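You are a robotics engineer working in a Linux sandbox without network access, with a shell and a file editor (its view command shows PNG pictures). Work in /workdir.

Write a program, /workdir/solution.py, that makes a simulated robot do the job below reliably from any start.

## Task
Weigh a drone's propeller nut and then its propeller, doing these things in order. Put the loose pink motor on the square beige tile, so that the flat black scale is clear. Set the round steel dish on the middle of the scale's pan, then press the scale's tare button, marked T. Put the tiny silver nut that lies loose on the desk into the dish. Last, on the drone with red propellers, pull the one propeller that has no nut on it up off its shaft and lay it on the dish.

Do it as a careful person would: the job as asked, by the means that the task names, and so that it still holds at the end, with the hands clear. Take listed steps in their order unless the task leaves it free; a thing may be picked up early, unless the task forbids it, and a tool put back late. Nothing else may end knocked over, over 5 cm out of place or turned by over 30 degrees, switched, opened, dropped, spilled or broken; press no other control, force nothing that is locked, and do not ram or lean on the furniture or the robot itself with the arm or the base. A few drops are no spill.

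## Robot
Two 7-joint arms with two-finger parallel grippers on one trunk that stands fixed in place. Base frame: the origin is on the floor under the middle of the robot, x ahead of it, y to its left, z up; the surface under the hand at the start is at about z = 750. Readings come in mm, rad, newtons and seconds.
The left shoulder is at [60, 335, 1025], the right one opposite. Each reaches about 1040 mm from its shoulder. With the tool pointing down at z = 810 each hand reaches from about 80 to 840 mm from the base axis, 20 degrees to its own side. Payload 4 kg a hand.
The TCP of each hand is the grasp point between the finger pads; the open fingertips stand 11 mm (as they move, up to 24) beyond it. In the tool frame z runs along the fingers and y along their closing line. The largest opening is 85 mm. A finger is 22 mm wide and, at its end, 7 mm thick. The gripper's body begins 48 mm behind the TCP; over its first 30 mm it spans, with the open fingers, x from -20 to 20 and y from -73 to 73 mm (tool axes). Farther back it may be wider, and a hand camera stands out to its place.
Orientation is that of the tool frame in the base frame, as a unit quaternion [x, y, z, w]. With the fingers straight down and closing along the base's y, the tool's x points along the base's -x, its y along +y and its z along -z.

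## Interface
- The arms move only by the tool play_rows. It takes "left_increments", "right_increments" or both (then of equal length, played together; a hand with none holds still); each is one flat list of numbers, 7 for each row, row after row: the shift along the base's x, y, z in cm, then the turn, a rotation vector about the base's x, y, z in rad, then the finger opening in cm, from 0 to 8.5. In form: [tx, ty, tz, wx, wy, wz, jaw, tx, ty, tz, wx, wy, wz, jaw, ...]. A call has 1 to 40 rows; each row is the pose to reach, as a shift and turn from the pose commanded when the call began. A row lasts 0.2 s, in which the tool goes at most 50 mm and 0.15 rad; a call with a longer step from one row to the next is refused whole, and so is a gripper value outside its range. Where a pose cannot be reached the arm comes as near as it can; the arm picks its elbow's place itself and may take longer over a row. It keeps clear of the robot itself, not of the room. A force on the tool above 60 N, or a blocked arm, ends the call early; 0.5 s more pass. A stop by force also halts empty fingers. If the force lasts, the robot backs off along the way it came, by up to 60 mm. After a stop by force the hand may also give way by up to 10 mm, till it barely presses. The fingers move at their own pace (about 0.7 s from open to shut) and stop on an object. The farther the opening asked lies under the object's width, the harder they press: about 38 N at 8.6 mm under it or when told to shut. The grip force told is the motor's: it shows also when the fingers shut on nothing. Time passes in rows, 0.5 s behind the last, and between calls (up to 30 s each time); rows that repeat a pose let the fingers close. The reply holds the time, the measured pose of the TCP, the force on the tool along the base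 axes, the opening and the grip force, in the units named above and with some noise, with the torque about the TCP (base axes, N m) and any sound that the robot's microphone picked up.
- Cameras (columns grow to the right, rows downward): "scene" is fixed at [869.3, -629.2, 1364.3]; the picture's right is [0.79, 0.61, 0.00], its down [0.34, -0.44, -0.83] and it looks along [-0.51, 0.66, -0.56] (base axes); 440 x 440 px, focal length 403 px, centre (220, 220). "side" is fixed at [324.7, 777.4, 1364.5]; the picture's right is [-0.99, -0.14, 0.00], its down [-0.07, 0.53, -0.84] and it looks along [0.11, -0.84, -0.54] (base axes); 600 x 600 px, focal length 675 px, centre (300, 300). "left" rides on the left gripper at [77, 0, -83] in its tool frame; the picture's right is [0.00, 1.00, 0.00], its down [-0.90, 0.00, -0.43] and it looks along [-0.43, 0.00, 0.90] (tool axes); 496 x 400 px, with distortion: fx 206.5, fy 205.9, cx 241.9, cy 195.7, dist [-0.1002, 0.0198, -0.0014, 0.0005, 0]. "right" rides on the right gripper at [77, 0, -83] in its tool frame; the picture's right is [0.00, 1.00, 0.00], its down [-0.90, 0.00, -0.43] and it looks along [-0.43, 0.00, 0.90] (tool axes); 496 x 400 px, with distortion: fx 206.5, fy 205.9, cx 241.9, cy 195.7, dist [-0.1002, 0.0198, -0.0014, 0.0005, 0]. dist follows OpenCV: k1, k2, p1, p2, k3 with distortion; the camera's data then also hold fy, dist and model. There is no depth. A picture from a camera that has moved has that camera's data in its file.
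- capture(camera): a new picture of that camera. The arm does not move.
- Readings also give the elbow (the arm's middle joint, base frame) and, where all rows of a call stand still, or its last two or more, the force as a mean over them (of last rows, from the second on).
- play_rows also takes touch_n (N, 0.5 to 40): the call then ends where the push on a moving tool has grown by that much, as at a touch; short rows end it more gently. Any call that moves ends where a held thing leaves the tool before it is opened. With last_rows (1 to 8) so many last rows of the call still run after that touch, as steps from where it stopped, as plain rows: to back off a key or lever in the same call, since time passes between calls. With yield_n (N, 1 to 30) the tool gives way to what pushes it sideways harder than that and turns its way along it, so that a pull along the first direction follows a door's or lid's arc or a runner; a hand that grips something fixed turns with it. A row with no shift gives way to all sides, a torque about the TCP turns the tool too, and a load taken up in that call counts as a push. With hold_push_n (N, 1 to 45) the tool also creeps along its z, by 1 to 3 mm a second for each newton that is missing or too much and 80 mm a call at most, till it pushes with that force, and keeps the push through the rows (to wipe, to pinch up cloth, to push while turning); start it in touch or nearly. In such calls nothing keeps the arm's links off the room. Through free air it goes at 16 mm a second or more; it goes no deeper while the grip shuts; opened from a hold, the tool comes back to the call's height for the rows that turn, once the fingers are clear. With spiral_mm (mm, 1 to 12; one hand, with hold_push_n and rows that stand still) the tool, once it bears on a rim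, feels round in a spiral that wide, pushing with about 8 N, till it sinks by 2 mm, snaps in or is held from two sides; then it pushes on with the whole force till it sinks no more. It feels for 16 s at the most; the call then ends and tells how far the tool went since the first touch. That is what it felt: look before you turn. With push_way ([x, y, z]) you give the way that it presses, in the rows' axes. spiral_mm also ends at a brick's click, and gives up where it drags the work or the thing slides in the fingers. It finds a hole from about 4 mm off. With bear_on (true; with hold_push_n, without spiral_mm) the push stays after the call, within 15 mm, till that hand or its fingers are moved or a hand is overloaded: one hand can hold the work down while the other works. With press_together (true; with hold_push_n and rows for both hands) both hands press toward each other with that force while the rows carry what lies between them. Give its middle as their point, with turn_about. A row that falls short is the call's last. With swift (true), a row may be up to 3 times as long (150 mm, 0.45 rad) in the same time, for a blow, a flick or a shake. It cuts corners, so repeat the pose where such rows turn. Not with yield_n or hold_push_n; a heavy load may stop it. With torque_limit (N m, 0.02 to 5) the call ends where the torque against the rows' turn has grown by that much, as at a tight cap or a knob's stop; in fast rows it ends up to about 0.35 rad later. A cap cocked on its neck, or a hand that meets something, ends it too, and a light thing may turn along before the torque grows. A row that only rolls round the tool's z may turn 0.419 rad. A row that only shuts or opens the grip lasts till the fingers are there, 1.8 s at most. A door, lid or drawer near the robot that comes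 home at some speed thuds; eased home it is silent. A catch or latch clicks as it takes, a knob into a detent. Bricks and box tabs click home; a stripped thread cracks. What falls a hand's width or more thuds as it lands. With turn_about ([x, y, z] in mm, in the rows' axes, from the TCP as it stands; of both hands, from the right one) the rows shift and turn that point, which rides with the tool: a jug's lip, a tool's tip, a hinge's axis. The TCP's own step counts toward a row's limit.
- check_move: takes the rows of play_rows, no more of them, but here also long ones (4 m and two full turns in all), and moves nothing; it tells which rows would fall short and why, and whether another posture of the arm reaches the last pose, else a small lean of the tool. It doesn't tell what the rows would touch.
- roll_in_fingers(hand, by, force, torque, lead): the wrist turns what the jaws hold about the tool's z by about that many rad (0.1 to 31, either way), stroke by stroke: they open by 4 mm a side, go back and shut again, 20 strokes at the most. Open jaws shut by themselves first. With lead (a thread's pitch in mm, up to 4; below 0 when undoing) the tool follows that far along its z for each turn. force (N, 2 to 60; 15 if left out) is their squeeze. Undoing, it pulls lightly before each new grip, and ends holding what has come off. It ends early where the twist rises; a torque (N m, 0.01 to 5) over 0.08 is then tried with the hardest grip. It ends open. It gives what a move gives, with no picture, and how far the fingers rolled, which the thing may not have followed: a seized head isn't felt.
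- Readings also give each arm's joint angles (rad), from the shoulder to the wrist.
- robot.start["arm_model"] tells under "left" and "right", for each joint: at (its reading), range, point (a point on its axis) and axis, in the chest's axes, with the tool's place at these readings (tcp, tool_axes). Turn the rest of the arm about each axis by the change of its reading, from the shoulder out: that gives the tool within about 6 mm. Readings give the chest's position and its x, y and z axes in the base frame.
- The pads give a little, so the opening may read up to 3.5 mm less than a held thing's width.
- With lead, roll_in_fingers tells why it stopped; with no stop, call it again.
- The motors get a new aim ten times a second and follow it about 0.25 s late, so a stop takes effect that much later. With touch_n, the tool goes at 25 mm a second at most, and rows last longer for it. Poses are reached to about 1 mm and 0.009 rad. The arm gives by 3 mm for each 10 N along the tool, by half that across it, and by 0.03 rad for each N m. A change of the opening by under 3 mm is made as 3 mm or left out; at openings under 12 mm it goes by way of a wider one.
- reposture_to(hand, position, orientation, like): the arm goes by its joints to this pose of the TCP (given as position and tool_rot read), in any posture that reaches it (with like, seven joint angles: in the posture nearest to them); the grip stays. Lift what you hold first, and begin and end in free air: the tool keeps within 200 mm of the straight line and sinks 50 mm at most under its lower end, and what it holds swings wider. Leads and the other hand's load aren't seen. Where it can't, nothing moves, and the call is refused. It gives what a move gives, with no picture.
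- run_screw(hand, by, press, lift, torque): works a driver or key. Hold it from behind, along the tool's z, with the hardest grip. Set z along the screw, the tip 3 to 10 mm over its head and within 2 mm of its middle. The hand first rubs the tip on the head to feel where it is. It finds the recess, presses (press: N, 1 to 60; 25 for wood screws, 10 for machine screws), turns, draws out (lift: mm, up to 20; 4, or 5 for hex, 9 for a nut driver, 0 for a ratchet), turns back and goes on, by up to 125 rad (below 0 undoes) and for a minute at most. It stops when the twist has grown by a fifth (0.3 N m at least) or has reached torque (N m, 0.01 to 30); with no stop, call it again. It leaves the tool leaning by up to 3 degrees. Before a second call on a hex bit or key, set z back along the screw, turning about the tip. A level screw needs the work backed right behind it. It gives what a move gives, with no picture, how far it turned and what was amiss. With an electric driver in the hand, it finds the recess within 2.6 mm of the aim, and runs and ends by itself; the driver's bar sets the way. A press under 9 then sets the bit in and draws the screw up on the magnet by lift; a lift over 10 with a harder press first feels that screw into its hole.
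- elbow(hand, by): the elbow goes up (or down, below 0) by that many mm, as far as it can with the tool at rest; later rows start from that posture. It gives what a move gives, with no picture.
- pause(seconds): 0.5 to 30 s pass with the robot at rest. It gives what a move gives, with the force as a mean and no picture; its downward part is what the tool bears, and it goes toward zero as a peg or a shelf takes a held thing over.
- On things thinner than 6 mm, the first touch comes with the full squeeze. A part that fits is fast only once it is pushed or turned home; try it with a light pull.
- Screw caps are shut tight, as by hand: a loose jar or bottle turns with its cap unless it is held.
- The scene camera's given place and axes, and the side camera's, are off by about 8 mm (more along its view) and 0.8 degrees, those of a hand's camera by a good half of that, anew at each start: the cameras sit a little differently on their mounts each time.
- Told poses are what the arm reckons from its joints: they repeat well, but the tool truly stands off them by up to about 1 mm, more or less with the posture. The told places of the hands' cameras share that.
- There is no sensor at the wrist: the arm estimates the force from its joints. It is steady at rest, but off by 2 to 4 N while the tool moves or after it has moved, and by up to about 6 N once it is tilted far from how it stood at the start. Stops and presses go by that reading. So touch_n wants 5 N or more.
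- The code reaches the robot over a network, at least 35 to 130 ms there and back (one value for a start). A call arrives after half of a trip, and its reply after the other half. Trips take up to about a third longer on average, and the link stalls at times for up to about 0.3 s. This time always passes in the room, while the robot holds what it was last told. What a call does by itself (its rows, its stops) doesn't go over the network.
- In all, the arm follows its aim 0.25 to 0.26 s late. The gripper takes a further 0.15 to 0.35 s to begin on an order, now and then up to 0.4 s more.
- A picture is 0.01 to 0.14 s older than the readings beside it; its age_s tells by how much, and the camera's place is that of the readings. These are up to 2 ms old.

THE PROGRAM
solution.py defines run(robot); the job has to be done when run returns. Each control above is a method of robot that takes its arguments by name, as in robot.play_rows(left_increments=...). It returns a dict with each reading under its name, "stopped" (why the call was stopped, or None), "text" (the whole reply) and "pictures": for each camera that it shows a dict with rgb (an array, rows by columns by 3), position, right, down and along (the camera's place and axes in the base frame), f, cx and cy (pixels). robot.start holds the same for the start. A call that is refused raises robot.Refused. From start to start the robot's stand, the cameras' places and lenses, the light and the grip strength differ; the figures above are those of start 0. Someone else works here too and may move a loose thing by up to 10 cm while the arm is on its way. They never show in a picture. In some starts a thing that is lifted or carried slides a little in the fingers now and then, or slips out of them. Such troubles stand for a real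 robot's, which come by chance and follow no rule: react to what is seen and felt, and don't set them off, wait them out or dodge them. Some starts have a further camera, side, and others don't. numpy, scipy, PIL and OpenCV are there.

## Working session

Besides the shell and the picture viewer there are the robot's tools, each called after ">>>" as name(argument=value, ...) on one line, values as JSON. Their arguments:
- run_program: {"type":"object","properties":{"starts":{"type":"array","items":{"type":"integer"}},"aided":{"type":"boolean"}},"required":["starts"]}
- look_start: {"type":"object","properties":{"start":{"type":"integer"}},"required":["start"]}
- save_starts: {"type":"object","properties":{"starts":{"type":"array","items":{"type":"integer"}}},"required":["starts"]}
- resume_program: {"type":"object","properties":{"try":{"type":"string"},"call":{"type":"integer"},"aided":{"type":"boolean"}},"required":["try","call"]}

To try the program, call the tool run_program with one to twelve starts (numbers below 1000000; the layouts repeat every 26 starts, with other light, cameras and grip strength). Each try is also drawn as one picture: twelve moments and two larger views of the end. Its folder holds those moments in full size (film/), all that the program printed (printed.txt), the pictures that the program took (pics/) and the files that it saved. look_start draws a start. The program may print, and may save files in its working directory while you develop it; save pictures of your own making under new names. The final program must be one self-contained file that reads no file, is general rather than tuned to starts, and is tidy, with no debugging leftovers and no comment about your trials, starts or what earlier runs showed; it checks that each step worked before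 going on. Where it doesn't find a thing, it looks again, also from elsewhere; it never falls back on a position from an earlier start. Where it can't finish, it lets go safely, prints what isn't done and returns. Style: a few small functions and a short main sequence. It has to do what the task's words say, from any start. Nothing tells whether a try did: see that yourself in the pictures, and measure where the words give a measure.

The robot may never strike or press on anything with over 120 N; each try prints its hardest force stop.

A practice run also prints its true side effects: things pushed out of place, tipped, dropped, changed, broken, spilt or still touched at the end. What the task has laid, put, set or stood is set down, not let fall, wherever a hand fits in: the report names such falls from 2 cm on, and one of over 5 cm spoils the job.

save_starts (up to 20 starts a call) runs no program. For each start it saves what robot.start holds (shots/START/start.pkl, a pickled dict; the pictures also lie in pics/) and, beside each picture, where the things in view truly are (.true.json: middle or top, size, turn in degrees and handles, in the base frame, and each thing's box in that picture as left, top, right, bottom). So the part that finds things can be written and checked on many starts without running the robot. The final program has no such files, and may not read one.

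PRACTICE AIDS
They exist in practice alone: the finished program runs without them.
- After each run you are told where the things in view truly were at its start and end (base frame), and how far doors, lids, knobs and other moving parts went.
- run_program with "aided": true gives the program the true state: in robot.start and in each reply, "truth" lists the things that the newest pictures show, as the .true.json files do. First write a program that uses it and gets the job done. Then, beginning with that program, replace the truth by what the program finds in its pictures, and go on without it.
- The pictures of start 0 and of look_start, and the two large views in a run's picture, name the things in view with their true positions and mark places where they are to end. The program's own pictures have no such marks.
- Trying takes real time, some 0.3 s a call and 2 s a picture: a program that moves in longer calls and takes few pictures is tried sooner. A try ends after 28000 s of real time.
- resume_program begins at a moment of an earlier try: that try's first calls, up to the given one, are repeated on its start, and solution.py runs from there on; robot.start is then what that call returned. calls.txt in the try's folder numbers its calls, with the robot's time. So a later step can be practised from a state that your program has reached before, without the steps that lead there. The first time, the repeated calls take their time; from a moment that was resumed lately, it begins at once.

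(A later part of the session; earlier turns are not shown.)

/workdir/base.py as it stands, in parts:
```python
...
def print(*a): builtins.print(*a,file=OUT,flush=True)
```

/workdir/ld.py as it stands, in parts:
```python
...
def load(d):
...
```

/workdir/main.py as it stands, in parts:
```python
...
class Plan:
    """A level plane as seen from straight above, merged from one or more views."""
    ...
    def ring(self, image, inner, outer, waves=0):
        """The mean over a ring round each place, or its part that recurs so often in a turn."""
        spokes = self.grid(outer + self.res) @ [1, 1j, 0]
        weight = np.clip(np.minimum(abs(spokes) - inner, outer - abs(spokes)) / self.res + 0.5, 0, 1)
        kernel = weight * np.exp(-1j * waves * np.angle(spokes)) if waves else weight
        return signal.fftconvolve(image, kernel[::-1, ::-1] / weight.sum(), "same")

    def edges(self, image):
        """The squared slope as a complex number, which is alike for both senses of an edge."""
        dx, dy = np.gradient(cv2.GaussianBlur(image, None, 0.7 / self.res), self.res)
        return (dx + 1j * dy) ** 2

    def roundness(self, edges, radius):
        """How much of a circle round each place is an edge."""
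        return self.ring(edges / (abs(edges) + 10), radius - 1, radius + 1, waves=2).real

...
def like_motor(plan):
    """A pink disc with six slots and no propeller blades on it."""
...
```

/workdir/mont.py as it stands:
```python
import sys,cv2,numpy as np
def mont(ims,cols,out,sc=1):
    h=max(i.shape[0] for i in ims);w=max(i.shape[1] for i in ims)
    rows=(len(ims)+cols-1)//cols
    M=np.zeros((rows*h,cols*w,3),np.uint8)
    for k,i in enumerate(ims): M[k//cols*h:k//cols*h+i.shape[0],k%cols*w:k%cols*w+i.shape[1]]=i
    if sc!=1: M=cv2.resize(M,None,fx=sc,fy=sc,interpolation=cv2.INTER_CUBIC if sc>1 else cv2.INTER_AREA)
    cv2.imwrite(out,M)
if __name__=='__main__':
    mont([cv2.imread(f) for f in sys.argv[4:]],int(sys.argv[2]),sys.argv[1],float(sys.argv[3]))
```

View /workdir/v/a.png

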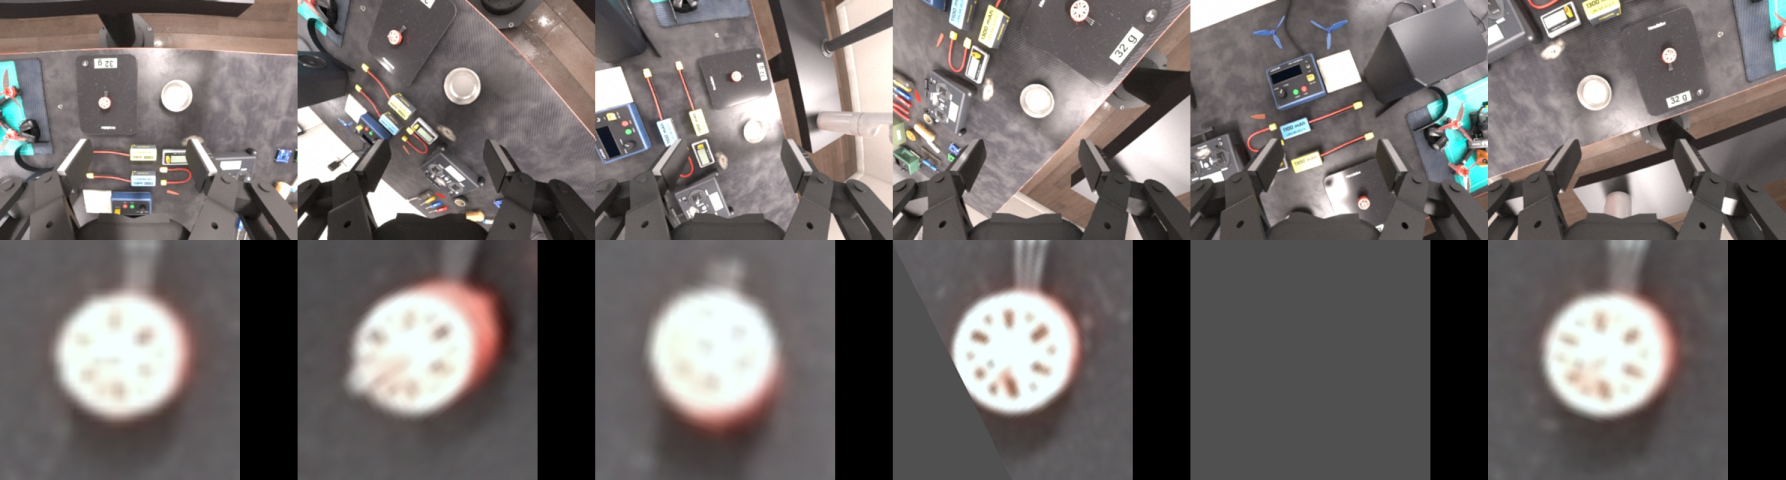

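```bash
cd /workdir && cat -n main.py | sed -n 1,420p
```

```text
     1	"""Weigh a drone's propeller nut and then its propeller.
     2	
     3	Lengths are in mm and angles in degrees, in the base frame. Things are found
     4	with the hand cameras, which are first calibrated against the desk.
     5	"""
     6	import itertools
     7	from collections import namedtuple
     8	
     9	import cv2
    10	import numpy as np
    11	from scipy import ndimage, signal
    12	from scipy.optimize import least_squares
    13	from scipy.spatial.transform import Rotation
    14	
    15	UP = np.array([0.0, 0.0, 1.0])
    16	DESK = 750.0
    17	CLEAR = DESK + 90           # fingertips this high pass over the low things
    18	HIGH = DESK + 200           # and this high over the tall ones
    19	FINGERTIP = 24.0            # beyond the TCP, with the fingers nearly shut
    20	REACH_YAW, REACH_PITCH = 160, 28    # hand attitude that reaches the back of the desk
    21	NEAREST = 230               # anything nearer to the robot's axis is not on the desk
    22	SURE, FAINT = 0.68, 0.42    # likenesses of a thing in a picture
    23	TRIES = 6
    24	
    25	# Marks on the scale as (middle, size), from the middle of its pan.
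    26	DISPLAY = (-104, 0), (24, 60)
    27	BUTTON = (-104, -55), (10, 10)
    28	LOGO = (72, 0), (8, 42)
    29	DISH_RADIUS, DISH_RIM, DISH_FLOOR, DISH_SLOPE = 41.5, 24, 7, 22
    30	
    31	# Fingertip places and attitudes from which the left hand surveys the desk.
    32	SURVEY = [((470, 150, 990), (0, 15, 0)), ((430, 260, 960), (40, 0, -20)),
    33	          ((560, 150, 1040), (80, 20, 20)), ((400, 200, 950), (120, 0, -15)),
    34	          ((650, 60, 970), (160, 28, 0)), ((370, 170, 960), (160, 10, 0))]
    35	
    36	Thing = namedtuple("Thing", "pos angle score")
    37	Kind = namedtuple("Kind", "name likeness radius heights res look decoys", defaults=[()])
    38	Grasp = namedtuple("Grasp", "offset tool way opening squeeze widths rise carry")
    39	
    40	
    41	class Unfinished(Exception):
    42	    """A step of the job cannot be completed."""
    43	
    44	
    45	# ---------------------------------------------------------------- geometry
    46	
    47	def turned(angle, x, y=0.0):
    48	    """The level vector (x, y), turned about the vertical."""
    49	    return Rotation.from_euler("z", angle, degrees=True).apply([x, y, 0.0])
    50	
    51	
    52	def apart(a, b):
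    53	    return float(np.linalg.norm((a - b)[:2]))
    54	
    55	
    56	def attitude(yaw, pitch=0.0, roll=0.0):
    57	    """Tool axes; at zero the fingers point down and the camera is on the robot's side."""
    58	    turn = Rotation.from_euler("ZYX", [yaw, pitch, roll], degrees=True)
    59	    return turn.as_matrix() @ np.diag([-1.0, 1.0, -1.0])
    60	
    61	
    62	def meet(eye_a, ray_a, eye_b, ray_b):
    63	    """Where rays a come nearest to rays b, and by how much they miss."""
    64	    base, normal = eye_b - eye_a, np.cross(ray_a, ray_b)
    65	    size = np.linalg.norm(normal, axis=-1) + 1e-9
    66	    depth = (np.cross(base, ray_b) * normal).sum(-1) / size ** 2
    67	    return eye_a + ray_a * depth[..., None], abs(normal @ base) / size
    68	
    69	
    70	# ---------------------------------------------------------------- cameras
    71	
    72	class View:
    73	    """A hand camera's picture with the place it was taken from."""
    74	
    75	    def __init__(self, picture, hand):
    76	        self.rgb = np.ascontiguousarray(picture["rgb"], np.uint8)
    77	        self.lens = np.array([[picture["f"], 0, picture["cx"]],
    78	                              [0, picture.get("fy", picture["f"]), picture["cy"]], [0, 0, 1]])
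    79	        self.dist = np.array(picture.get("dist", np.zeros(5)), float)
    80	        self.tips, self.tool, self.width = hand.tips, hand.tool, hand.width
    81	        self.told_eye = hand.tips + hand.tool @ hand.mount
    82	        self.told_axes = np.column_stack([picture[k] for k in ("right", "down", "along")])
    83	        self.correct(hand.trim)
    84	        colours = self.rgb.reshape(-1, 3).astype(np.float32)
    85	        greys = colours[(np.ptp(colours, axis=1) < 0.22 * colours.max(1)) & (colours.min(1) > 40)]
    86	        cast = greys.mean(0) if len(greys) else np.ones(3, np.float32)
    87	        self.balanced = self.rgb * (cast.mean() / cast)
    88	
    89	    def correct(self, trim):
    90	        """Shift and turn the camera on its mount."""
    91	        self.eye = self.told_eye + self.told_axes @ trim[:3]
    92	        self.axes = self.told_axes @ Rotation.from_rotvec(trim[3:], degrees=True).as_matrix()
    93	
    94	    def colours(self, points):
    95	        """The colours seen at a grid of points; NaN outside the picture and behind the hand."""
    96	        rays = (points - self.eye).astype(np.float32)
    97	        x, y, z = np.moveaxis(rays @ self.axes, -1, 0)
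    98	        x, y = x / np.maximum(z, 1), y / np.maximum(z, 1)
    99	        k1, k2, p1, p2, k3 = self.dist
   100	        r = x * x + y * y
   101	        gain = 1 + r * (k1 + r * (k2 + r * k3))
   102	        col = (x * gain + 2 * p1 * x * y + p2 * (r + 2 * x * x)) * self.lens[0, 0] + self.lens[0, 2]
   103	        row = (y * gain + 2 * p2 * x * y + p1 * (r + 2 * y * y)) * self.lens[1, 1] + self.lens[1, 2]
   104	        eye, rays = (self.eye - self.tips) @ self.tool, rays @ self.tool
   105	        at_hand = eye + rays * (14 - eye[0]) / np.minimum(rays[..., :1], -1e-3)
   106	        behind_finger = (at_hand[..., 2] < 0) & (abs(at_hand[..., 1]) > 0.3 * self.width)
   107	        row[behind_finger | (at_hand[..., 2] < -58)] = -9
   108	        return cv2.remap(self.balanced, col.astype(np.float32), row.astype(np.float32),
   109	                         cv2.INTER_LINEAR, borderValue=(np.nan,) * 3)
   110	
   111	
   112	def matched_rays(views):
   113	    """For each pair of views, the camera-frame rays to the desk features they share."""
   114	    features = []
   115	    for view in views:
   116	        grey = cv2.cvtColor(view.rgb, cv2.COLOR_RGB2GRAY)
   117	        keys, looks = cv2.SIFT_create(1500, contrastThreshold=0.02).detectAndCompute(grey, None)
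   118	        pixels = np.array([key.pt for key in keys]) - 0.25
   119	        flat = cv2.undistortPoints(pixels[:, None], view.lens, view.dist)[:, 0]
   120	        rays = np.c_[flat, np.ones(len(flat))]
   121	        features.append((rays / np.linalg.norm(rays, axis=1, keepdims=True), looks))
   122	    for i, j in itertools.combinations(range(len(views)), 2):
   123	        pairs = cv2.BFMatcher().knnMatch(features[i][1], features[j][1], k=2)
   124	        good = [best for best, second in pairs if best.distance < 0.8 * second.distance]
   125	        a = features[i][0][[m.queryIdx for m in good]]
   126	        b = features[j][0][[m.trainIdx for m in good]]
   127	        points, miss = meet(views[i].eye, a @ views[i].axes.T, views[j].eye, b @ views[j].axes.T)
   128	        keep = (miss < 20) & (abs(points[:, 2] - DESK) < 90)
   129	        yield views[i], a[keep], views[j], b[keep]
   130	
   131	
   132	def calibrate(views):
   133	    """The correction of the camera's mount that makes the views agree."""
   134	    matches = list(matched_rays(views))
   135	    spread = np.r_[4, 4, 4, 0.6, 0.6, 0.6, np.tile([0.25] * 3 + [0.07] * 3, len(views))]
   136	
   137	    def misfit(trims, tolerance):
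   138	        for view, jitter in zip(views, trims[6:].reshape(-1, 6)):
   139	            view.correct(trims[:6] + jitter)
   140	        errors = []
   141	        for one, a, other, b in matches:
   142	            a, b, base = a @ one.axes.T, b @ other.axes.T, other.eye - one.eye
   143	            lever = np.linalg.norm(np.c_[np.cross(a, base), np.cross(b, base)], axis=1)
   144	            errors.append(np.cross(a, b) @ base / lever / tolerance)
   145	        errors = np.concatenate(errors)
   146	        return np.r_[np.sign(errors) * np.sqrt(np.log1p(errors ** 2)), trims / spread]
   147	
   148	    trims = np.zeros(len(spread))
   149	    for tolerance in (0.01, 0.002):
   150	        trims = least_squares(misfit, trims, x_scale=spread, args=(tolerance,), max_nfev=30).x
   151	    for view in views:
   152	        view.correct(trims[:6])
   153	    return trims[:6]
   154	
   155	
   156	# ---------------------------------------------------------------- recognising things
   157	
   158	class Plan:
   159	    """A level plane as seen from straight above, merged from one or more views."""
   160	
   161	    def __init__(self, views, centre, reach, res):
   162	        self.res = res
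   163	        self.points = centre + self.grid(reach)
   164	        seen = np.ma.masked_invalid([view.colours(self.points) for view in views])
   165	        rgb = np.ma.median(seen, axis=0).filled(80).astype(np.float32)
   166	        self.bright, self.tint = rgb.mean(2), np.ptp(rgb, axis=2)
   167	        self.red = (rgb[..., 0] - rgb[..., 1]) / (rgb.max(2) + 20)
   168	
   169	    def grid(self, reach):
   170	        steps = np.arange(-int(reach / self.res), int(reach / self.res) + 1) * self.res
   171	        return np.dstack(np.meshgrid(steps, steps, [0], indexing="ij"))
   172	
   173	    def ring(self, image, inner, outer, waves=0):
   174	        """The mean over a ring round each place, or its part that recurs so often in a turn."""
   175	        spokes = self.grid(outer + self.res) @ [1, 1j, 0]
   176	        weight = np.clip(np.minimum(abs(spokes) - inner, outer - abs(spokes)) / self.res + 0.5, 0, 1)
   177	        kernel = weight * np.exp(-1j * waves * np.angle(spokes)) if waves else weight
   178	        return signal.fftconvolve(image, kernel[::-1, ::-1] / weight.sum(), "same")
   179	
   180	    def edges(self, image):
   181	        """The squared slope as a complex number, which is alike for both senses of an edge."""
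   182	        dx, dy = np.gradient(cv2.GaussianBlur(image, None, 0.7 / self.res), self.res)
   183	        return (dx + 1j * dy) ** 2
   184	
   185	    def roundness(self, edges, radius):
   186	        """How much of a circle round each place is an edge."""
   187	        return self.ring(edges / (abs(edges) + 10), radius - 1, radius + 1, waves=2).real
   188	
   189	    def mark(self, angle, middle, size):
   190	        """How much brighter than its border a rectangle is, set off from each place."""
   191	        shift = np.rint(turned(angle, *middle) / self.res).astype(int)
   192	        offsets = self.grid(max(size) / 2 + 12) + shift * self.res
   193	        offsets = offsets @ np.c_[turned(angle, 1), turned(angle, 0, 1)] - middle
   194	        beyond = (abs(offsets) - np.divide(size, 2)).max(2)
   195	        inside = ramp(beyond, self.res, -self.res)
   196	        border = ramp(beyond - 6, self.res, -self.res) - inside
   197	        contrast = cv2.filter2D(self.bright, -1, inside / inside.sum() - border / border.sum())
   198	        return np.roll(np.maximum(contrast, 0), -shift[:2], (0, 1))
   199	
   200	
   201	def ramp(value, none, full):
   202	    return np.clip((value - none) / (full - none), 0, 1)
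   203	
   204	
   205	def like_scale(plan):
   206	    """A display, a button and a logo at their distances from the pan."""
   207	    best, angles = np.zeros((2, *plan.bright.shape))
   208	    for angle in np.arange(-180, 180, plan.res):
   209	        score = np.cbrt(np.prod([plan.mark(angle, *part) for part in (DISPLAY, BUTTON, LOGO)], 0))
   210	        angles[score > best] = angle
   211	        best = np.maximum(best, score)
   212	    return (best / 85) ** 2, angles
   213	
   214	
   215	def like_tile(plan):
   216	    """A pale patch 100 mm wide."""
   217	    pale = ramp(plan.bright - plan.tint, 120, 160)
   218	    return plan.ring(pale, 40, 54) - 2 * plan.ring(pale, 68, 80), 0
   219	
   220	
   221	def like_dish(plan):
   222	    """A circular rim round bright metal."""
   223	    metal = ramp(plan.ring(plan.bright - plan.tint, 0, 38), 50, 90)
   224	    return plan.roundness(plan.edges(plan.bright), DISH_RADIUS) * metal, 0
   225	
   226	
   227	def like_motor(plan):
   228	    """A pink disc with six slots and no propeller blades on it."""
   229	    pink = ramp(plan.ring(plan.red, 6, 15), 0, 0.025) * ramp(plan.ring(plan.bright, 0, 14), 50, 80)
   230	    bare = ramp(abs(plan.ring(plan.red, 8, 25, waves=3)), 0.06, 0.025)
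   231	    disc = plan.roundness(plan.edges(plan.bright) + plan.edges(600 * plan.red), 14.4)
   232	    variance = plan.ring(plan.bright ** 2, 7, 11) - plan.ring(plan.bright, 7, 11) ** 2
   233	    slots = ramp(abs(plan.ring(plan.bright, 7, 11, waves=6)) / (np.sqrt(abs(variance)) + 5), 0.2, 0.4)
   234	    return (0.75 * disc + 0.35 * slots) * pink * bare, 0
   235	
   236	
   237	def like_nut(plan):
   238	    """A small colourless ring on a plain ground."""
   239	    edges = plan.edges(plan.bright)
   240	    detail = np.sqrt(abs(edges))
   241	    alone = ramp(plan.ring(detail, 0, 6) / (plan.ring(detail, 8.5, 13) + 0.5), 1, 3.5)
   242	    ring = 0.65 * plan.roundness(edges, 5.8) + 0.35 * plan.roundness(edges, 2)
   243	    return ring * alone * ramp(plan.ring(plan.tint, 0, 20), 40, 20), 0
   244	
   245	
   246	def like_propeller(plan):
   247	    """Three reddish blades round a hub that is red up to its bore, so has no nut on it."""
   248	    blades = plan.ring(np.clip(plan.red, -0.1, 0.4), 16, 55, waves=3)
   249	    once, twice, thrice = (abs(plan.ring(plan.red, 7, 14, waves)) for waves in (1, 2, 3))
   250	    threefold = ramp(abs(blades), 0, 0.025) * ramp(thrice / (once + twice + 0.01), 0.2, 0.9)
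   251	    hub = plan.ring(plan.red, 3, 6.5)
   252	    bore = ramp(hub - plan.ring(plan.red, 0, 2), -0.25, 0.15)
   253	    return hub / 0.6 * bore * threefold, -np.angle(blades, deg=True) / 3
   254	
   255	
   256	SCALE = Kind("scale", like_scale, radius=145, heights=[18], res=1.5, look=(250, 0.35))
   257	TILE = Kind("tile", like_tile, radius=85, heights=[6], res=1.0, look=(320, 0.35))
   258	MOTOR = Kind("motor", like_motor, radius=25, heights=[21, 27, 39], res=0.5, look=(220, 0))
   259	DISH = Kind("dish", like_dish, radius=50, heights=[24, 42], res=0.5, look=(220, 0))
   260	NUT = Kind("nut", like_nut, radius=20, heights=[4, 22, 29], res=0.5, look=(190, 0))
   261	PROPELLER = Kind("propeller", like_propeller, radius=65, heights=[8, 26, 40], res=0.5, look=(180, 0))
   262	
   263	
   264	def likely_places(kind, views, centre, reach):
   265	    """Where a thing may be within reach of centre, the best place first."""
   266	    things = []
   267	    for height in kind.heights:
   268	        middle = np.r_[centre[:2], DESK + height]
   269	        plan = Plan(views, middle, reach + kind.radius, kind.res * (1 if reach < 200 else 2))
   270	        score, angle = np.broadcast_arrays(*kind.likeness(plan))
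   271	        peaks = (score == ndimage.maximum_filter(score, 15)) & (score > 0.2)
   272	        peaks &= (abs(plan.points - middle).max(2) <= reach) & (plan.points[..., 0] > NEAREST)
   273	        for decoy in kind.decoys:
   274	            peaks &= np.linalg.norm((plan.points - decoy)[..., :2], axis=2) > 16
   275	        things += map(Thing, plan.points[peaks], angle[peaks], score[peaks])
   276	    things = sorted(things, key=lambda thing: apart(thing.pos, centre) / 1000 - thing.score)[:20]
   277	    return [a for i, a in enumerate(things) if all(apart(a.pos, b.pos) > 30 for b in things[:i])]
   278	
   279	
   280	def lettering(scale):
   281	    """The places of the signs on the scale, some of which look like a nut."""
   282	    return [scale.pos + turned(scale.angle, x, y + share * width)
   283	            for (x, y), (_, width) in (DISPLAY, BUTTON) for share in (-0.3, 0, 0.3)]
   284	
   285	
   286	def reads_zero(view, scale):
   287	    """Whether the display's text has shrunk to the width of "0 g"."""
   288	    (x, _), across = DISPLAY[0], np.arange(-26, 27)
   289	    points = [[scale.pos + turned(scale.angle, x + up, y) for y in across] for up in range(-7, 8)]
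   290	    bright = view.colours(np.array(points)).mean(2)
   291	    ink = across[bright.min(0) < 0.7 * np.percentile(bright, 80)]
   292	    return len(ink) > 10 and abs(ink).max() < 17
   293	
   294	
   295	# ---------------------------------------------------------------- the hands
   296	
   297	class Hand:
   298	    """One arm, moved by the place of its fingertips."""
   299	
   300	    def __init__(self, robot, name):
   301	        self.robot, self.name = robot, name
   302	        self.side = 1 if name == "left" else -1
   303	        self.read(robot.start)
   304	        self.jaw, self.trim, self.views = 85.0, np.zeros(6), []
   305	        self.mount = (robot.start["pictures"][name]["position"] - self.tips) @ self.tool
   306	
   307	    def read(self, reply):
   308	        self.tool = Rotation.from_quat(reply[self.name + "_tool_rot"]).as_matrix()
   309	        self.tips = np.array(reply[self.name + "_position"]) + FINGERTIP * self.tool[:, 2]
   310	        self.width = reply[self.name + "_grip_width"]
   311	
   312	    def move(self, tips, tool=None, step=40.0, rest=0, **options):
   313	        """Go in a straight line, step mm a row; True unless the move was stopped."""
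   314	        tool = self.tool if tool is None else tool
   315	        shift = tips - self.tips - FINGERTIP * (tool - self.tool)[:, 2]
   316	        turn = Rotation.from_matrix(tool @ self.tool.T).as_rotvec()
   317	        count = max(np.linalg.norm(shift) / step, np.linalg.norm(turn) / 0.13)
   318	        count = min(int(count) + 1, 40 - rest)
   319	        shares = np.minimum(np.arange(1, count + rest + 1) / count, 1)
   320	        options[self.name + "_increments"] = [
   321	            float(v) for share in shares for v in (*shift * share / 10, *turn * share, self.jaw / 10)]
   322	        reply = self.robot.play_rows(**options)
   323	        self.read(reply)
   324	        return not reply["stopped"]
   325	
   326	    def touch(self, tips, tool=None, force=7.0):
   327	        """Creep toward a place; True if something was met on the way."""
   328	        return not self.move(tips, tool, step=1.5, touch_n=force)
   329	
   330	    def grip(self, jaw):
   331	        self.jaw = jaw
   332	        self.move(self.tips, rest=2)
   333	
   334	    def travel(self, tips, tool):
   335	        """Go up, across and down, by feel when low; True if nothing was in the way."""
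   336	        level = max(self.tips[2], tips[2], HIGH if apart(tips, self.tips) > 130 else CLEAR)
   337	        if level > self.tips[2] + 3:
   338	            self.move(np.r_[self.tips[:2], level])
   339	        guard = {"touch_n": 12} if level < HIGH else {}
   340	        free = self.move(np.r_[tips[:2], level], tool, rest=1, **guard)
   341	        if free and level > tips[2] + 3:
   342	            free = self.move(tips, tool, rest=1, touch_n=12)
   343	        return free
   344	
   345	    def park(self):
   346	        self.travel(np.array([400, 400 * self.side, DESK + 250]), attitude(120 * self.side))
   347	
   348	    def look(self):
   349	        self.view = View(self.robot.capture(camera=self.name)["pictures"][self.name], self)
   350	        return self.view
   351	
   352	    def look_down(self, spot, height, aslant):
   353	        """A picture from above a spot, or aslant from the robot's side."""
   354	        tool = attitude(REACH_YAW * self.side, REACH_PITCH if spot[0] > 520 else 5 + 40 * aslant)
   355	        self.jaw = 85.0
   356	        self.travel(spot + height * np.array([-aslant, 0, 1]) - tool @ self.mount, tool)
   357	        return self.look()
   358	
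   359	    def survey(self):
   360	        """Picture the desk from several sides and calibrate the camera on those views."""
   361	        self.move(np.r_[self.tips[:2], max(self.tips[2], HIGH)])
   362	        self.jaw, self.views = 85.0, []
   363	        for (x, y, z), (yaw, pitch, roll) in SURVEY:
   364	            tool = attitude(yaw * self.side, pitch, roll * self.side)
   365	            self.move(np.array([x, y * self.side, z]), tool, rest=1)
   366	            self.views.append(self.look())
   367	        self.trim = calibrate(self.views)
   368	
   369	
   370	# ---------------------------------------------------------------- finding things
   371	
   372	def leads(hand, kind, last):
   373	    """Places worth a close look: the last one or the survey's best, then those of new surveys."""
   374	    def surveyed():
   375	        centre = np.array([400, 100 * hand.side, DESK]) if last is None else last
   376	        return [thing.pos for thing in likely_places(kind, hand.views, centre, 420)[:4]]
   377	
   378	    yield from surveyed() if last is None else [last]
   379	    for _ in range(2):
   380	        hand.survey()
   381	        yield from surveyed()
   382	
   383	
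   384	def locate(hand, kind, last=None):
   385	    """Find a thing and measure it from close by. Where it is expected, a faint likeness will do."""
   386	    def convincing(thing):
   387	        return thing.score > (FAINT if last is not None and apart(thing.pos, last) < 12 else SURE)
   388	
   389	    for place in leads(hand, kind, last):
   390	        for _ in range(3):
   391	            view = hand.look_down(place, *kind.look)
   392	            thing = next(filter(convincing, likely_places(kind, [view], place, 110)), None)
   393	            if thing is None:
   394	                break
   395	            if apart(thing.pos, place) < 8:
   396	                return thing
   397	            place = thing.pos
   398	    raise Unfinished(f"the {kind.name} was not found")
   399	
   400	
   401	# ---------------------------------------------------------------- moving things
   402	
   403	def grasp_motor(motor):
   404	    """Round the bell, leaning so that the back of the desk can be reached."""
   405	    return Grasp(-12 * UP, attitude(REACH_YAW, REACH_PITCH), UP,
   406	                 opening=48, squeeze=20, widths=(24, 33), rise=9, carry=44)
   407	
   408	
   409	def grasp_dish(dish, yaw=170):
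   410	    """By its sloping wall."""
   411	    tool = attitude(yaw, 0, DISH_SLOPE)
   412	    return Grasp(turned(yaw - 90, DISH_RADIUS - 6.5) - 12 * UP, tool, -tool[:, 2],
   413	                 opening=28, squeeze=0, widths=(3, 11), rise=3, carry=55)
   414	
   415	
   416	def grasp_nut(nut):
   417	    return Grasp(0 * UP, attitude(-90), UP,
   418	                 opening=24, squeeze=4.5, widths=(6.2, 13), rise=1.5, carry=50)
   419	
   420	
```

```bash
cd /workdir && cat -n main.py | sed -n '421,$p'; cat dbg.py; cat summ.py; cat t6.py; cat ld.py
```

```text
   421	def grasp_propeller(propeller):
   422	    """By its hub, with the fingers on either side of one blade."""
   423	    yaw = (propeller.angle + 120) % 60 - 120
   424	    blade = yaw if round((yaw - propeller.angle) / 60) % 2 == 0 else yaw + 180
   425	    return Grasp(turned(blade, 9.5) - 8 * UP, attitude(yaw), UP,
   426	                 opening=22, squeeze=9, widths=(11.5, 17), rise=2, carry=66)
   427	
   428	
   429	def pick(hand, kind, thing, grasp, recheck):
   430	    """Feel down to what the thing rests on, grip it and lift it; True if it is held."""
   431	    tips = thing.pos + grasp.offset
   432	    hand.jaw = grasp.opening
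   433	    above = tips + grasp.way * (DESK + grasp.carry + 10 - tips[2]) / grasp.way[2]
   434	    if not hand.travel(above, grasp.tool):
   435	        return False
   436	    if recheck and not any(t.score > FAINT for t in likely_places(kind, [hand.look()], thing.pos, 5)):
   437	        return False
   438	    hand.touch(tips - grasp.way * (tips[2] - DESK + 8), grasp.tool)
   439	    hand.move(hand.tips + grasp.rise * grasp.way, grasp.tool)
   440	    hand.grip(grasp.squeeze)
   441	    if not holds(hand, grasp):
   442	        return False
   443	    hand.move(np.r_[hand.tips[:2], DESK + grasp.carry], grasp.tool, step=5)
   444	    return holds(hand, grasp)
   445	
   446	
   447	def holds(hand, grasp):
   448	    return grasp.widths[0] < hand.width < grasp.widths[1]
   449	
   450	
   451	def set_down(hand, grasp):
   452	    """Lower what is held until it rests, and let go."""
   453	    if holds(hand, grasp):
   454	        hand.touch(np.r_[hand.tips[:2], DESK - 5], grasp.tool)
   455	    hand.grip(grasp.opening)
   456	    hand.move(hand.tips + 60 * grasp.way, step=15)
   457	
   458	
   459	def transfer(hand, kind, choose_grasp, onto, tolerance, goal=None):
   460	    """Put a thing on the middle of another, until it is seen there; gives its place."""
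   461	    last = None
   462	    for tries_left in range(TRIES, -1, -1):
   463	        goal = locate(hand, onto, goal).pos
   464	        thing = locate(hand, kind, last)
   465	        if apart(thing.pos, goal) < tolerance:
   466	            return thing.pos
   467	        if not tries_left:
   468	            raise Unfinished(f"the {kind.name} could not be put on the {onto.name}")
   469	        grasp = choose_grasp(thing)
   470	        try:
   471	            if pick(hand, kind, thing, grasp, recheck=last is None or apart(thing.pos, last) > 4):
   472	                above = np.r_[(goal + grasp.offset)[:2], DESK + grasp.carry]
   473	                hand.move(above, grasp.tool, step=25, rest=1)
   474	            last = np.r_[(hand.tips - grasp.offset)[:2], DESK + kind.heights[-1]]
   475	        finally:
   476	            set_down(hand, grasp)
   477	
   478	
   479	def tare(hand, pan):
   480	    """Press the button marked T, until the display shows zero."""
   481	    scale = locate(hand, SCALE, pan)
   482	    for attempt in range(TRIES):
   483	        button, tool = scale.pos + turned(scale.angle, *BUTTON[0]), attitude(REACH_YAW)
   484	        hand.jaw = 0.0
   485	        if hand.travel(button + 15 * UP, tool):
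   486	            hand.touch(button - 8 * UP, tool, force=9 + attempt)
   487	            hand.move(button + 15 * UP, tool)
   488	        scale = locate(hand, SCALE, scale.pos)
   489	        if reads_zero(hand.view, scale):
   490	            return scale
   491	    raise Unfinished("the scale does not show zero")
   492	
   493	
   494	def run(robot):
   495	    left, right = Hand(robot, "left"), Hand(robot, "right")
   496	    to_do = ["motor on the tile", "dish on the scale", "tare", "nut in the dish", "propeller on the dish"]
   497	    try:
   498	        right.park()
   499	        left.survey()
   500	        transfer(left, MOTOR, grasp_motor, TILE, 20)
   501	        to_do.pop(0)
   502	        dish = transfer(left, DISH, grasp_dish, SCALE, 8)
   503	        to_do.pop(0)
   504	        scale = tare(left, dish)
   505	        to_do.pop(0)
   506	        left.park()
   507	        right.survey()
   508	        transfer(right, NUT._replace(decoys=lettering(scale)), grasp_nut, DISH, 30, dish)
   509	        to_do.pop(0)
   510	        transfer(right, PROPELLER, grasp_propeller, DISH, 15, dish)
   511	    except (Unfinished, robot.Refused) as reason:
   512	        print(f"Not done: {', '.join(to_do)} ({reason}).")
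   513	    left.park()
   514	    right.park()


# ---- development logging
import pickle as _pk
_LOG=[]; _OUT=open('out.txt','w'); _LAST={}
np.set_printoptions(precision=1,suppress=True,linewidth=200)
def _p(*a): print(*a,file=_OUT,flush=True)
_NAMES={'spare 2306 motor':'motor','parts dish':'dish','propeller nut':'nut','red nose starboard propeller':'prop','kitchen scale pan':'pan','ceramic charging tile':'tile','red drone nose starboard motor':'shaft'}
def _truth(r):
    for t in r.get('truth',[]):
        n=_NAMES.get(t['name']);c=t.get('centre',t.get('top'))
        if not n or (n=='nut' and c[2]>790 and c[1]<-190): continue
        s=(c,t.get('yaw'),t.get('tilt'))
        if _LAST.get(n)!=s: _LAST[n]=s;_p('      TRUE',n,*s)
class _Spy:
    def __init__(s,r): s.r=r;s.start=r.start;s.Refused=r.Refused;s.n=0;_truth(r.start)
    def __getattr__(s,name):
        def f(**k):
            r=getattr(s.r,name)(**k);s.n+=1;s.last=r
            if name=='play_rows':
                h='left' if 'left_increments' in k else 'right'
                _p(' ',s.n,h[0],r['time_s'],r[h+'_position'],'d',np.array(k[h+'_increments'][-7:-4])*10,'w',r[h+'_grip_width'],r[h+'_finger_force'],'Fz',r[h+'_wrist_force'][2],*[l[:75] for l in r['text'].split('\n') if not l.startswith(('left_','right_','chest','time_s','left joints','right joints'))])
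            _truth(r)
            return r
        return f
_look=Hand.look
def _look2(s,tag=''):
    v=_look(s);r=s.robot.last
    _LOG.append(dict(pic=r['pictures'][s.name],tips=s.tips,tool=s.tool,mount=s.mount,trim=s.trim,name=s.name,width=s.width,truth=r.get('truth'),tag=tag));_p('  look',len(_LOG)-1,v.eye)
    return v
Hand.look=_look2
_lp=likely_places
def likely_places(kind,views,centre,reach):
    r=_lp(kind,views,centre,reach)
    if len(views)==1: _LOG[-1]['tag']=kind.name
    _p('  SEE',kind.name,len(views),' | '.join(f'{t.score:.2f} {t.pos} {t.angle:.0f}' for t in r[:4]));return r
_rz=reads_zero
def reads_zero(*a):
    r=_rz(*a);_p('  ZERO',r);return r
_DROP=False
_done=set();_mv=Hand.move
def _move(s,tips,tool=None,step=40.,rest=0,**k):
    if _DROP and step==25 and s.jaw not in _done:
        _done.add(s.jaw);rng=np.random.default_rng(int(abs(s.trim[0])*1e4)+int(s.jaw))
        d=(tips-s.tips);n=int(np.linalg.norm(d)/step)+1;m=int(rng.integers(0,n-1));j=s.jaw
        rows=[v for i in range(1,min(m+4,n)+1) for v in (*(d*i/n/10),0,0,0,(j if i<=m else s.width+12)/10)]
        _p('  DROPTEST',m,n)
        s.read(s.robot.play_rows(**{s.name+'_increments':[float(v) for v in rows]}));s.grip(j);return False
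    return _mv(s,tips,tool,step,rest,**k)
Hand.move=_move
_run=run
def run(robot):
    try: _run(_Spy(robot))
    finally: _pk.dump(_LOG,open('log.pkl','wb'))
import sys,re
for d in sys.argv[1:]:
    print('==',d);o=[];fin={}
    L=open(d+'/out.txt').read().split('\n');pw=None
    for l in L:
        if 'SEE' in l:
            m=re.match(r'\s+SEE (\w+) (\d) ?([\d.]+)?',l);o.append(f"{m[1][:4]}{'*' if m[2]!='1' else ''}:{(m[3] or '-').lstrip('0')}")
        elif 'ZERO' in l or 'DROP' in l:o.append(l.strip())
        elif 'TRUE' in l: fin[l.split()[1]]=l.split(None,2)[2]
        elif ' w ' in l:
            m=re.search(r' w ([\d.]+) ([\d.]+)',l);w,f=float(m[1]),float(m[2])
            if 'd [0. 0. 0.]' in l and pw and w<pw-3: o.append(f'GRIP({w},{f:.0f}N)')
            if 'left the tool' in l:o.append('LOST#'+l.split()[0])
            for h in re.findall(r'heard: (\w+)',l):o.append('<'+h+'>')
            pw=w
    print(' '.join(o))
    if fin: print('   ',{k:v for k,v in fin.items() if k in('prop','motor','nut','dish')})
from ld import *
K={k.name:k for k in (SCALE,TILE,MOTOR,DISH,NUT,PROPELLER)};K['prop']=PROPELLER
def tr(T,n): return {'motor':T['motor']+[8,0,0],'scale':T['pan'],'propeller':T['shaft']}.get(n,T.get(n))
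def rep(n,k,views,c,reach,p):
    r=likely_places(k,views,c,reach)[:4]
    print(f'{n:14s}',' | '.join(f'{x.score:.2f} {"OK "+str(round(apart(x.pos,p),1))+" z"+str(x.pos[2]) if apart(x.pos,p)<6 else x.pos.round()}' for x in r))
if __name__=='__main__':
 for d in sys.argv[2:]:
    V=load(d);print(d)
    for n in sys.argv[1].split(','):
        k=K[n];h=[v for v in V if v.name==('right' if k in (NUT,PROPELLER) else 'left')][:6]
        rep(n+' survey',k,h,np.array([400,0]),450,tr(h[-1].T,k.name))
        ii=[i for i,v in enumerate(V) if K.get(v.tag)==k][:2]
        for i in ii: rep(f'  {i}',k,[V[i]],V[i].eye,110,tr(V[i].T,k.name))
        i=ii[0]+1
        if V[i].tag=='': rep(f'  hover',k,[V[i]],tr(V[i].T,k.name),20,tr(V[i].T,k.name))
import pickle,types,numpy as np,cv2,glob,sys,importlib
from mont import mont
np.set_printoptions(precision=1,suppress=True,linewidth=200)
import main as M
from main import *
NAMES={'spare 2306 motor':'motor','parts dish':'dish','propeller nut':'nut','red nose starboard propeller':'prop','kitchen scale pan':'pan','ceramic charging tile':'tile','red drone nose starboard motor':'shaft'}
def load(d):
    L=pickle.load(open(d+'/log.pkl','rb'));tr={}
    for e in L: tr[e['name']]=e['trim']
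    V=[];T={}
    for e in L:
        v=View(e['pic'],types.SimpleNamespace(tips=e['tips'],tool=e['tool'],mount=e['mount'],trim=tr[e['name']],width=e.get('width',85)))
        v.tag=e['tag'];v.name=e['name'];T=dict(T)
        for t in (e['truth'] or [])[::-1]:
            n=NAMES.get(t['name']);c=t.get('centre',t.get('top'))
            if not n or (n=='nut' and c[2]>790 and c[1]<-140): continue
            T[n]=np.array(c,float)
        v.T=T;V.append(v)
    for v in V[::-1]:
        for k in T: v.T.setdefault(k,T[k])
        T=v.T
    return V
def bgr(im,size=None):
    im=np.clip(im,0,255).astype(np.uint8)
    if im.ndim==2: im=np.dstack([im]*3)
    im=np.ascontiguousarray(im[...,::-1])
    return im if size is None else cv2.resize(im,(size,size),interpolation=cv2.INTER_CUBIC)
def top(v,c,reach,res):
    st=np.arange(-round(reach/res),round(reach/res)+1)*res
    return np.nan_to_num(v.colours(c+np.dstack(np.meshgrid(st,st,[0],indexing='ij'))),nan=80)
```

```bash
cd /workdir && ls runs | tail -30; cat > t7.py <<'E'
from ld import *
for d in sys.argv[1:]:
    try: V=load(d)
    except Exception as e: continue
    o=[]
    for i,v in enumerate(V):
        if v.tag=='motor' or i==5:
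            views=[v] if v.tag=='motor' else V[:6]
            c=v.T['motor']+[8,0,0]; c[2]=v.T['motor'][2]+15 if c[0]>600 else 789
            best=None
            p=Plan(views,c,30,.5 if len(views)==1 else 1)
            disc=p.roundness(p.edges(p.bright)+p.edges(600*p.red),14.4)
            n=disc.shape[0]//2;w=int(4/p.res)
            a,b=np.unravel_index(disc[n-w:n+w+1,n-w:n+w+1].argmax(),(2*w+1,)*2);a+=n-w;b+=n-w
            o.append(f"{'S' if len(views)>1 else 'T' if c[0]>600 else 'c'} d{disc[a,b]:.2f} p{p.ring(p.red,6,15)[a,b]:.3f}/{p.ring(p.red,6,18)[a,b]:.3f} s{like_motor(p)[0][a-2:a+3,b-2:b+3].max():.2f}")
    print(d,' | '.join(o))
E
python t7.py runs/009_* runs/010_* runs/011_* runs/013_*
```

```text
005_start1
006_start1
007_start1
008_start2
008_start3
008_start4
008_start5
008_start6
008_start7
009_start10
009_start11
009_start8
009_start9
010_start0
010_start3
010_start7
011_start12
011_start13
011_start14
011_start15
011_start16
011_start17
011_start3
011_start7
012_start7
013_start18
013_start19
013_start20
013_start21
013_start22
runs/009_start10 S d0.98 p0.070/0.101 s1.02
runs/009_start11 S d0.98 p0.054/0.079 s1.01
runs/009_start8 S d0.98 p0.075/0.095 s0.94
runs/009_start9 S d0.98 p0.098/0.119 s1.02
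runs/010_start0 S d0.98 p0.092/0.117 s0.97 | c d0.98 p0.101/0.115 s1.00 | T d0.75 p0.088/0.072 s0.91
runs/010_start3 S d0.98 p0.091/0.114 s1.01 | c d0.99 p0.098/0.109 s1.05 | T d0.97 p0.092/0.103 s0.93 | T d0.99 p0.105/0.105 s1.08 | T d0.80 p0.094/0.077 s0.95
runs/010_start7 S d0.98 p0.097/0.123 s1.02 | c d0.98 p0.114/0.115 s0.98 | T d0.84 p0.115/0.091 s0.94
runs/011_start12 S d0.98 p0.050/0.086 s0.95 | c d0.99 p0.060/0.084 s1.04 | c d0.97 p0.249/0.196 s0.95 | T d0.77 p0.046/0.041 s0.93
runs/011_start13 S d0.97 p0.045/0.079 s0.98 | c d0.98 p0.066/0.086 s1.04 | c d0.97 p0.247/0.189 s0.92 | T d0.49 p0.048/0.036 s0.67
runs/011_start14 S d0.98 p0.103/0.115 s0.97 | c d0.99 p0.135/0.137 s1.06 | c d0.95 p0.277/0.223 s0.92 | T d0.87 p0.112/0.090 s0.98
runs/011_start15 S d0.97 p0.062/0.110 s0.96 | c d0.99 p0.102/0.124 s1.00 | c d0.96 p0.257/0.202 s0.87 | T d0.70 p0.100/0.079 s0.85
runs/011_start16 S d0.98 p0.091/0.119 s1.06 | c d0.98 p0.122/0.126 s1.03 | c d0.96 p0.256/0.197 s0.94 | T d0.79 p0.109/0.089 s0.92
runs/011_start17 S d0.98 p0.018/0.053 s0.74 | c d0.99 p0.028/0.062 s1.00 | c d0.97 p0.244/0.190 s0.92 | T d0.52 p0.032/0.021 s0.69 | T d0.56 p0.054/0.038 s0.43
runs/011_start3 S d0.98 p0.089/0.112 s0.94 | c d0.98 p0.085/0.101 s1.04 | c d0.96 p0.253/0.201 s0.94 | T d0.78 p0.092/0.075 s0.94
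runs/011_start7 S d0.98 p0.093/0.120 s1.00 | c d0.99 p0.111/0.117 s1.01 | c d0.96 p0.260/0.193 s0.86 | T d0.86 p0.116/0.092 s0.93
runs/013_start18 S d0.99 p0.087/0.110 s1.04 | c d0.99 p0.096/0.108 s1.08 | c d0.96 p0.255/0.206 s0.95
runs/013_start19 S d0.98 p-0.009/0.032 s0.17 | c d0.99 p0.020/0.052 s0.87 | c d0.98 p0.245/0.195 s1.00
runs/013_start20 S d0.99 p0.086/0.103 s1.04 | c d0.99 p0.120/0.124 s1.02 | c d0.96 p0.254/0.193 s0.90
runs/013_start21 S d0.98 p0.059/0.100 s0.94 | c d0.99 p0.067/0.092 s1.07 | c d0.97 p0.254/0.202 s0.93
runs/013_start22 S d0.98 p0.070/0.082 s1.04 | c d0.98 p0.089/0.092 s1.01 | c d0.96 p0.259/0.204 s0.93
```

```bash
cd /workdir && sed -i 's/pink = ramp(plan.ring(plan.red, 6, 15), 0, 0.025)/pink = ramp(plan.ring(plan.red, 6, 18), -0.04, 0.025)/' main.py && cat main.py dbg.py > solution.py && python t7.py runs/011_start1[37] runs/013_start19 && python t6.py motor runs/011_start1[37] runs/013_start19 runs/011_start3
```

```text
runs/011_start13 S d0.97 p0.045/0.079 s0.98 | c d0.98 p0.066/0.086 s1.04 | c d0.97 p0.247/0.189 s0.92 | T d0.49 p0.048/0.036 s0.67
runs/011_start17 S d0.98 p0.018/0.053 s1.01 | c d0.99 p0.028/0.062 s1.00 | c d0.97 p0.244/0.190 s0.92 | T d0.52 p0.032/0.021 s0.65 | T d0.56 p0.054/0.038 s0.43
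runs/013_start19 S d0.98 p-0.009/0.032 s0.97 | c d0.99 p0.020/0.052 s1.09 | c d0.98 p0.245/0.195 s1.00
runs/011_start13Traceback (most recent call last):
  File "/workdir/t6.py", line 12, in <module>
    rep(n+' survey',k,h,np.array([400,0]),450,tr(h[-1].T,k.name))
    ~~~^^^^^^^^^^^^^^^^^^^^^^^^^^^^^^^^^^^^^^^^^^^^^^^^^^^^^^^^^^
  File "/workdir/t6.py", line 5, in rep
    r=likely_places(k,views,c,reach)[:4]
      ~~~~~~~~~~~~~^^^^^^^^^^^^^^^^^
  File "/workdir/main.py", line 276, in likely_places
    things = sorted(things, key=lambda thing: apart(thing.pos, centre) / 1000 - thing.score)[:20]
             ~~~~~~^^^^^^^^^^^^^^^^^^^^^^^^^^^^^^^^^^^^^^^^^^^^^^^^^^^^^^^^^^^^^^^^^^^^^^^^^
  File "/workdir/main.py", line 276, in <lambda>
    things = sorted(things, key=lambda thing: apart(thing.pos, centre) / 1000 - thing.score)[:20]
                                              ~~~~~^^^^^^^^^^^^^^^^^^^
  File "/workdir/main.py", line 53, in apart
    return float(np.linalg.norm((a - b)[:2]))
                                 ~~^~~
ValueError: operands could not be broadcast together with shapes (3,) (2,) 
```

>>> run_program(starts=[19], aided=true)

```text
start 19: the program ran to its end; ended at 336 s after 142 calls; force stops 0; side effects: none; picture: runs/014_start19/film.png
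truly, at the start (base frame, mm): spare 2306 motor middle [440.0, 50.0, 774.0], turned -90.0 degrees; ceramic charging tile top [800.0, -10.0, 756.0], turned -90.0 degrees; parts dish middle [430.0, 240.0, 762.0], turned -90.0 degrees; kitchen scale pan top [448.0, 50.0, 768.0], turned -90.0 degrees; kitchen scale tare button middle [344.0, -5.0, 769.0], slid to -0.0 (shut 0.0, open 2.0); propeller nut middle [460.0, -100.0, 754.0], turned -90.0 degrees; nut dish top [430.0, 240.0, 757.0], turned -90.0 degrees; red drone nose starboard motor middle [415.0, -241.0, 776.0], turned to 0.0 degrees (shut 0.0, open 360.0); red drone nose strap tab middle [477.0, -303.0, 796.0], turned to -0.0 degrees (shut 0.0, open 70.0); battery checker middle [615.0, 250.0, 766.0], turned 0.0 degrees; yellow battery middle [595.0, 150.0, 768.0], turned -90.0 degrees; propeller nut middle [547.0, -263.0, 794.0], turned -90.0 degrees; red drone nose battery strap middle [472.0, -328.0, 790.0], slid to -0.0 (shut -3.0, open 3.0); red nose starboard propeller middle [408.0, -250.0, 786.0], turned -90.0 degrees; red tail starboard propeller middle [544.0, -251.0, 786.0], turned -90.0 degrees; red drone power socket middle [565.0, -351.0, 807.0], turned to 8.0 degrees (shut -15.0, open 45.0)
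truly, at the end (base frame, mm): spare 2306 motor middle [790.0, -9.0, 762.0], turned -96.0 degrees; ceramic charging tile top [800.0, -10.0, 756.0], turned -90.0 degrees; parts dish middle [450.0, 52.0, 780.0], turned -89.0 degrees; kitchen scale pan top [448.0, 50.0, 768.0], turned -90.0 degrees; kitchen scale tare button middle [344.0, -5.0, 769.0], slid to -0.0 (shut 0.0, open 2.0); propeller nut middle [450.0, 52.0, 779.0], turned -119.0 degrees; nut dish top [450.0, 52.0, 775.0], turned -89.0 degrees; red drone nose starboard motor middle [414.0, -241.0, 776.0], turned to 1.3 degrees (shut 0.0, open 360.0); propeller nut middle [387.0, -420.0, 793.0], turned -88.0 degrees; red nose port propeller middle [391.0, -431.0, 785.0], turned -88.0 degrees; propeller nut middle [423.0, -474.0, 795.0], turned -91.0 degrees; amber nose starboard propeller middle [428.0, -462.0, 788.0], turned -91.0 degrees; red drone nose port motor middle [387.0, -420.0, 775.0], turned to 1.5 degrees (shut 0.0, open 360.0); red drone tail strap tab middle [508.0, -384.0, 797.0], turned to -0.0 degrees (shut 0.0, open 70.0); red drone nose battery strap middle [472.0, -327.0, 790.0], slid to -0.0 (shut -3.0, open 3.0); amber drone nose starboard motor middle [423.0, -474.0, 776.0], turned to -0.6 degrees (shut 0.0, open 360.0)
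truly, parts that move: kitchen scale tare button slides from 0 (shut) to 2 (open) mm: -0 at the start, -0 to 1.5 on the way, -0 at the end; red drone nose starboard motor turns from 0 (shut) to 360 (open) degrees: 0 at the start, -1.6 to 2.5 on the way, 1.3 at the end; red drone nose strap tab turns from 0 (shut) to 70 (open) degrees: -0 at the start, -0 to -0 on the way, -0 at the end; red drone nose battery strap slides from -3 (shut) to 3 (open) mm: -0 at the start, -0 to -0 on the way, -0 at the end; red drone power socket turns from -15 (shut) to 45 (open) degrees: 8 at the start, 8 to 8 on the way, 8 at the end; radio pitch stick turns from -25 (shut) to 25 (open) degrees: -0 at the start, -0 to -0 on the way, -0 at the end; red drone nose port motor turns from 0 (shut) to 360 (open) degrees: 0.3 at the start, 0.3 to 1.5 on the way, 1.5 at the end; spare 2306 motor bell turns from 0 (shut) to 360 (open) degrees: 0 at the start, -2.5 to 0 on the way, -2.5 at the end
```

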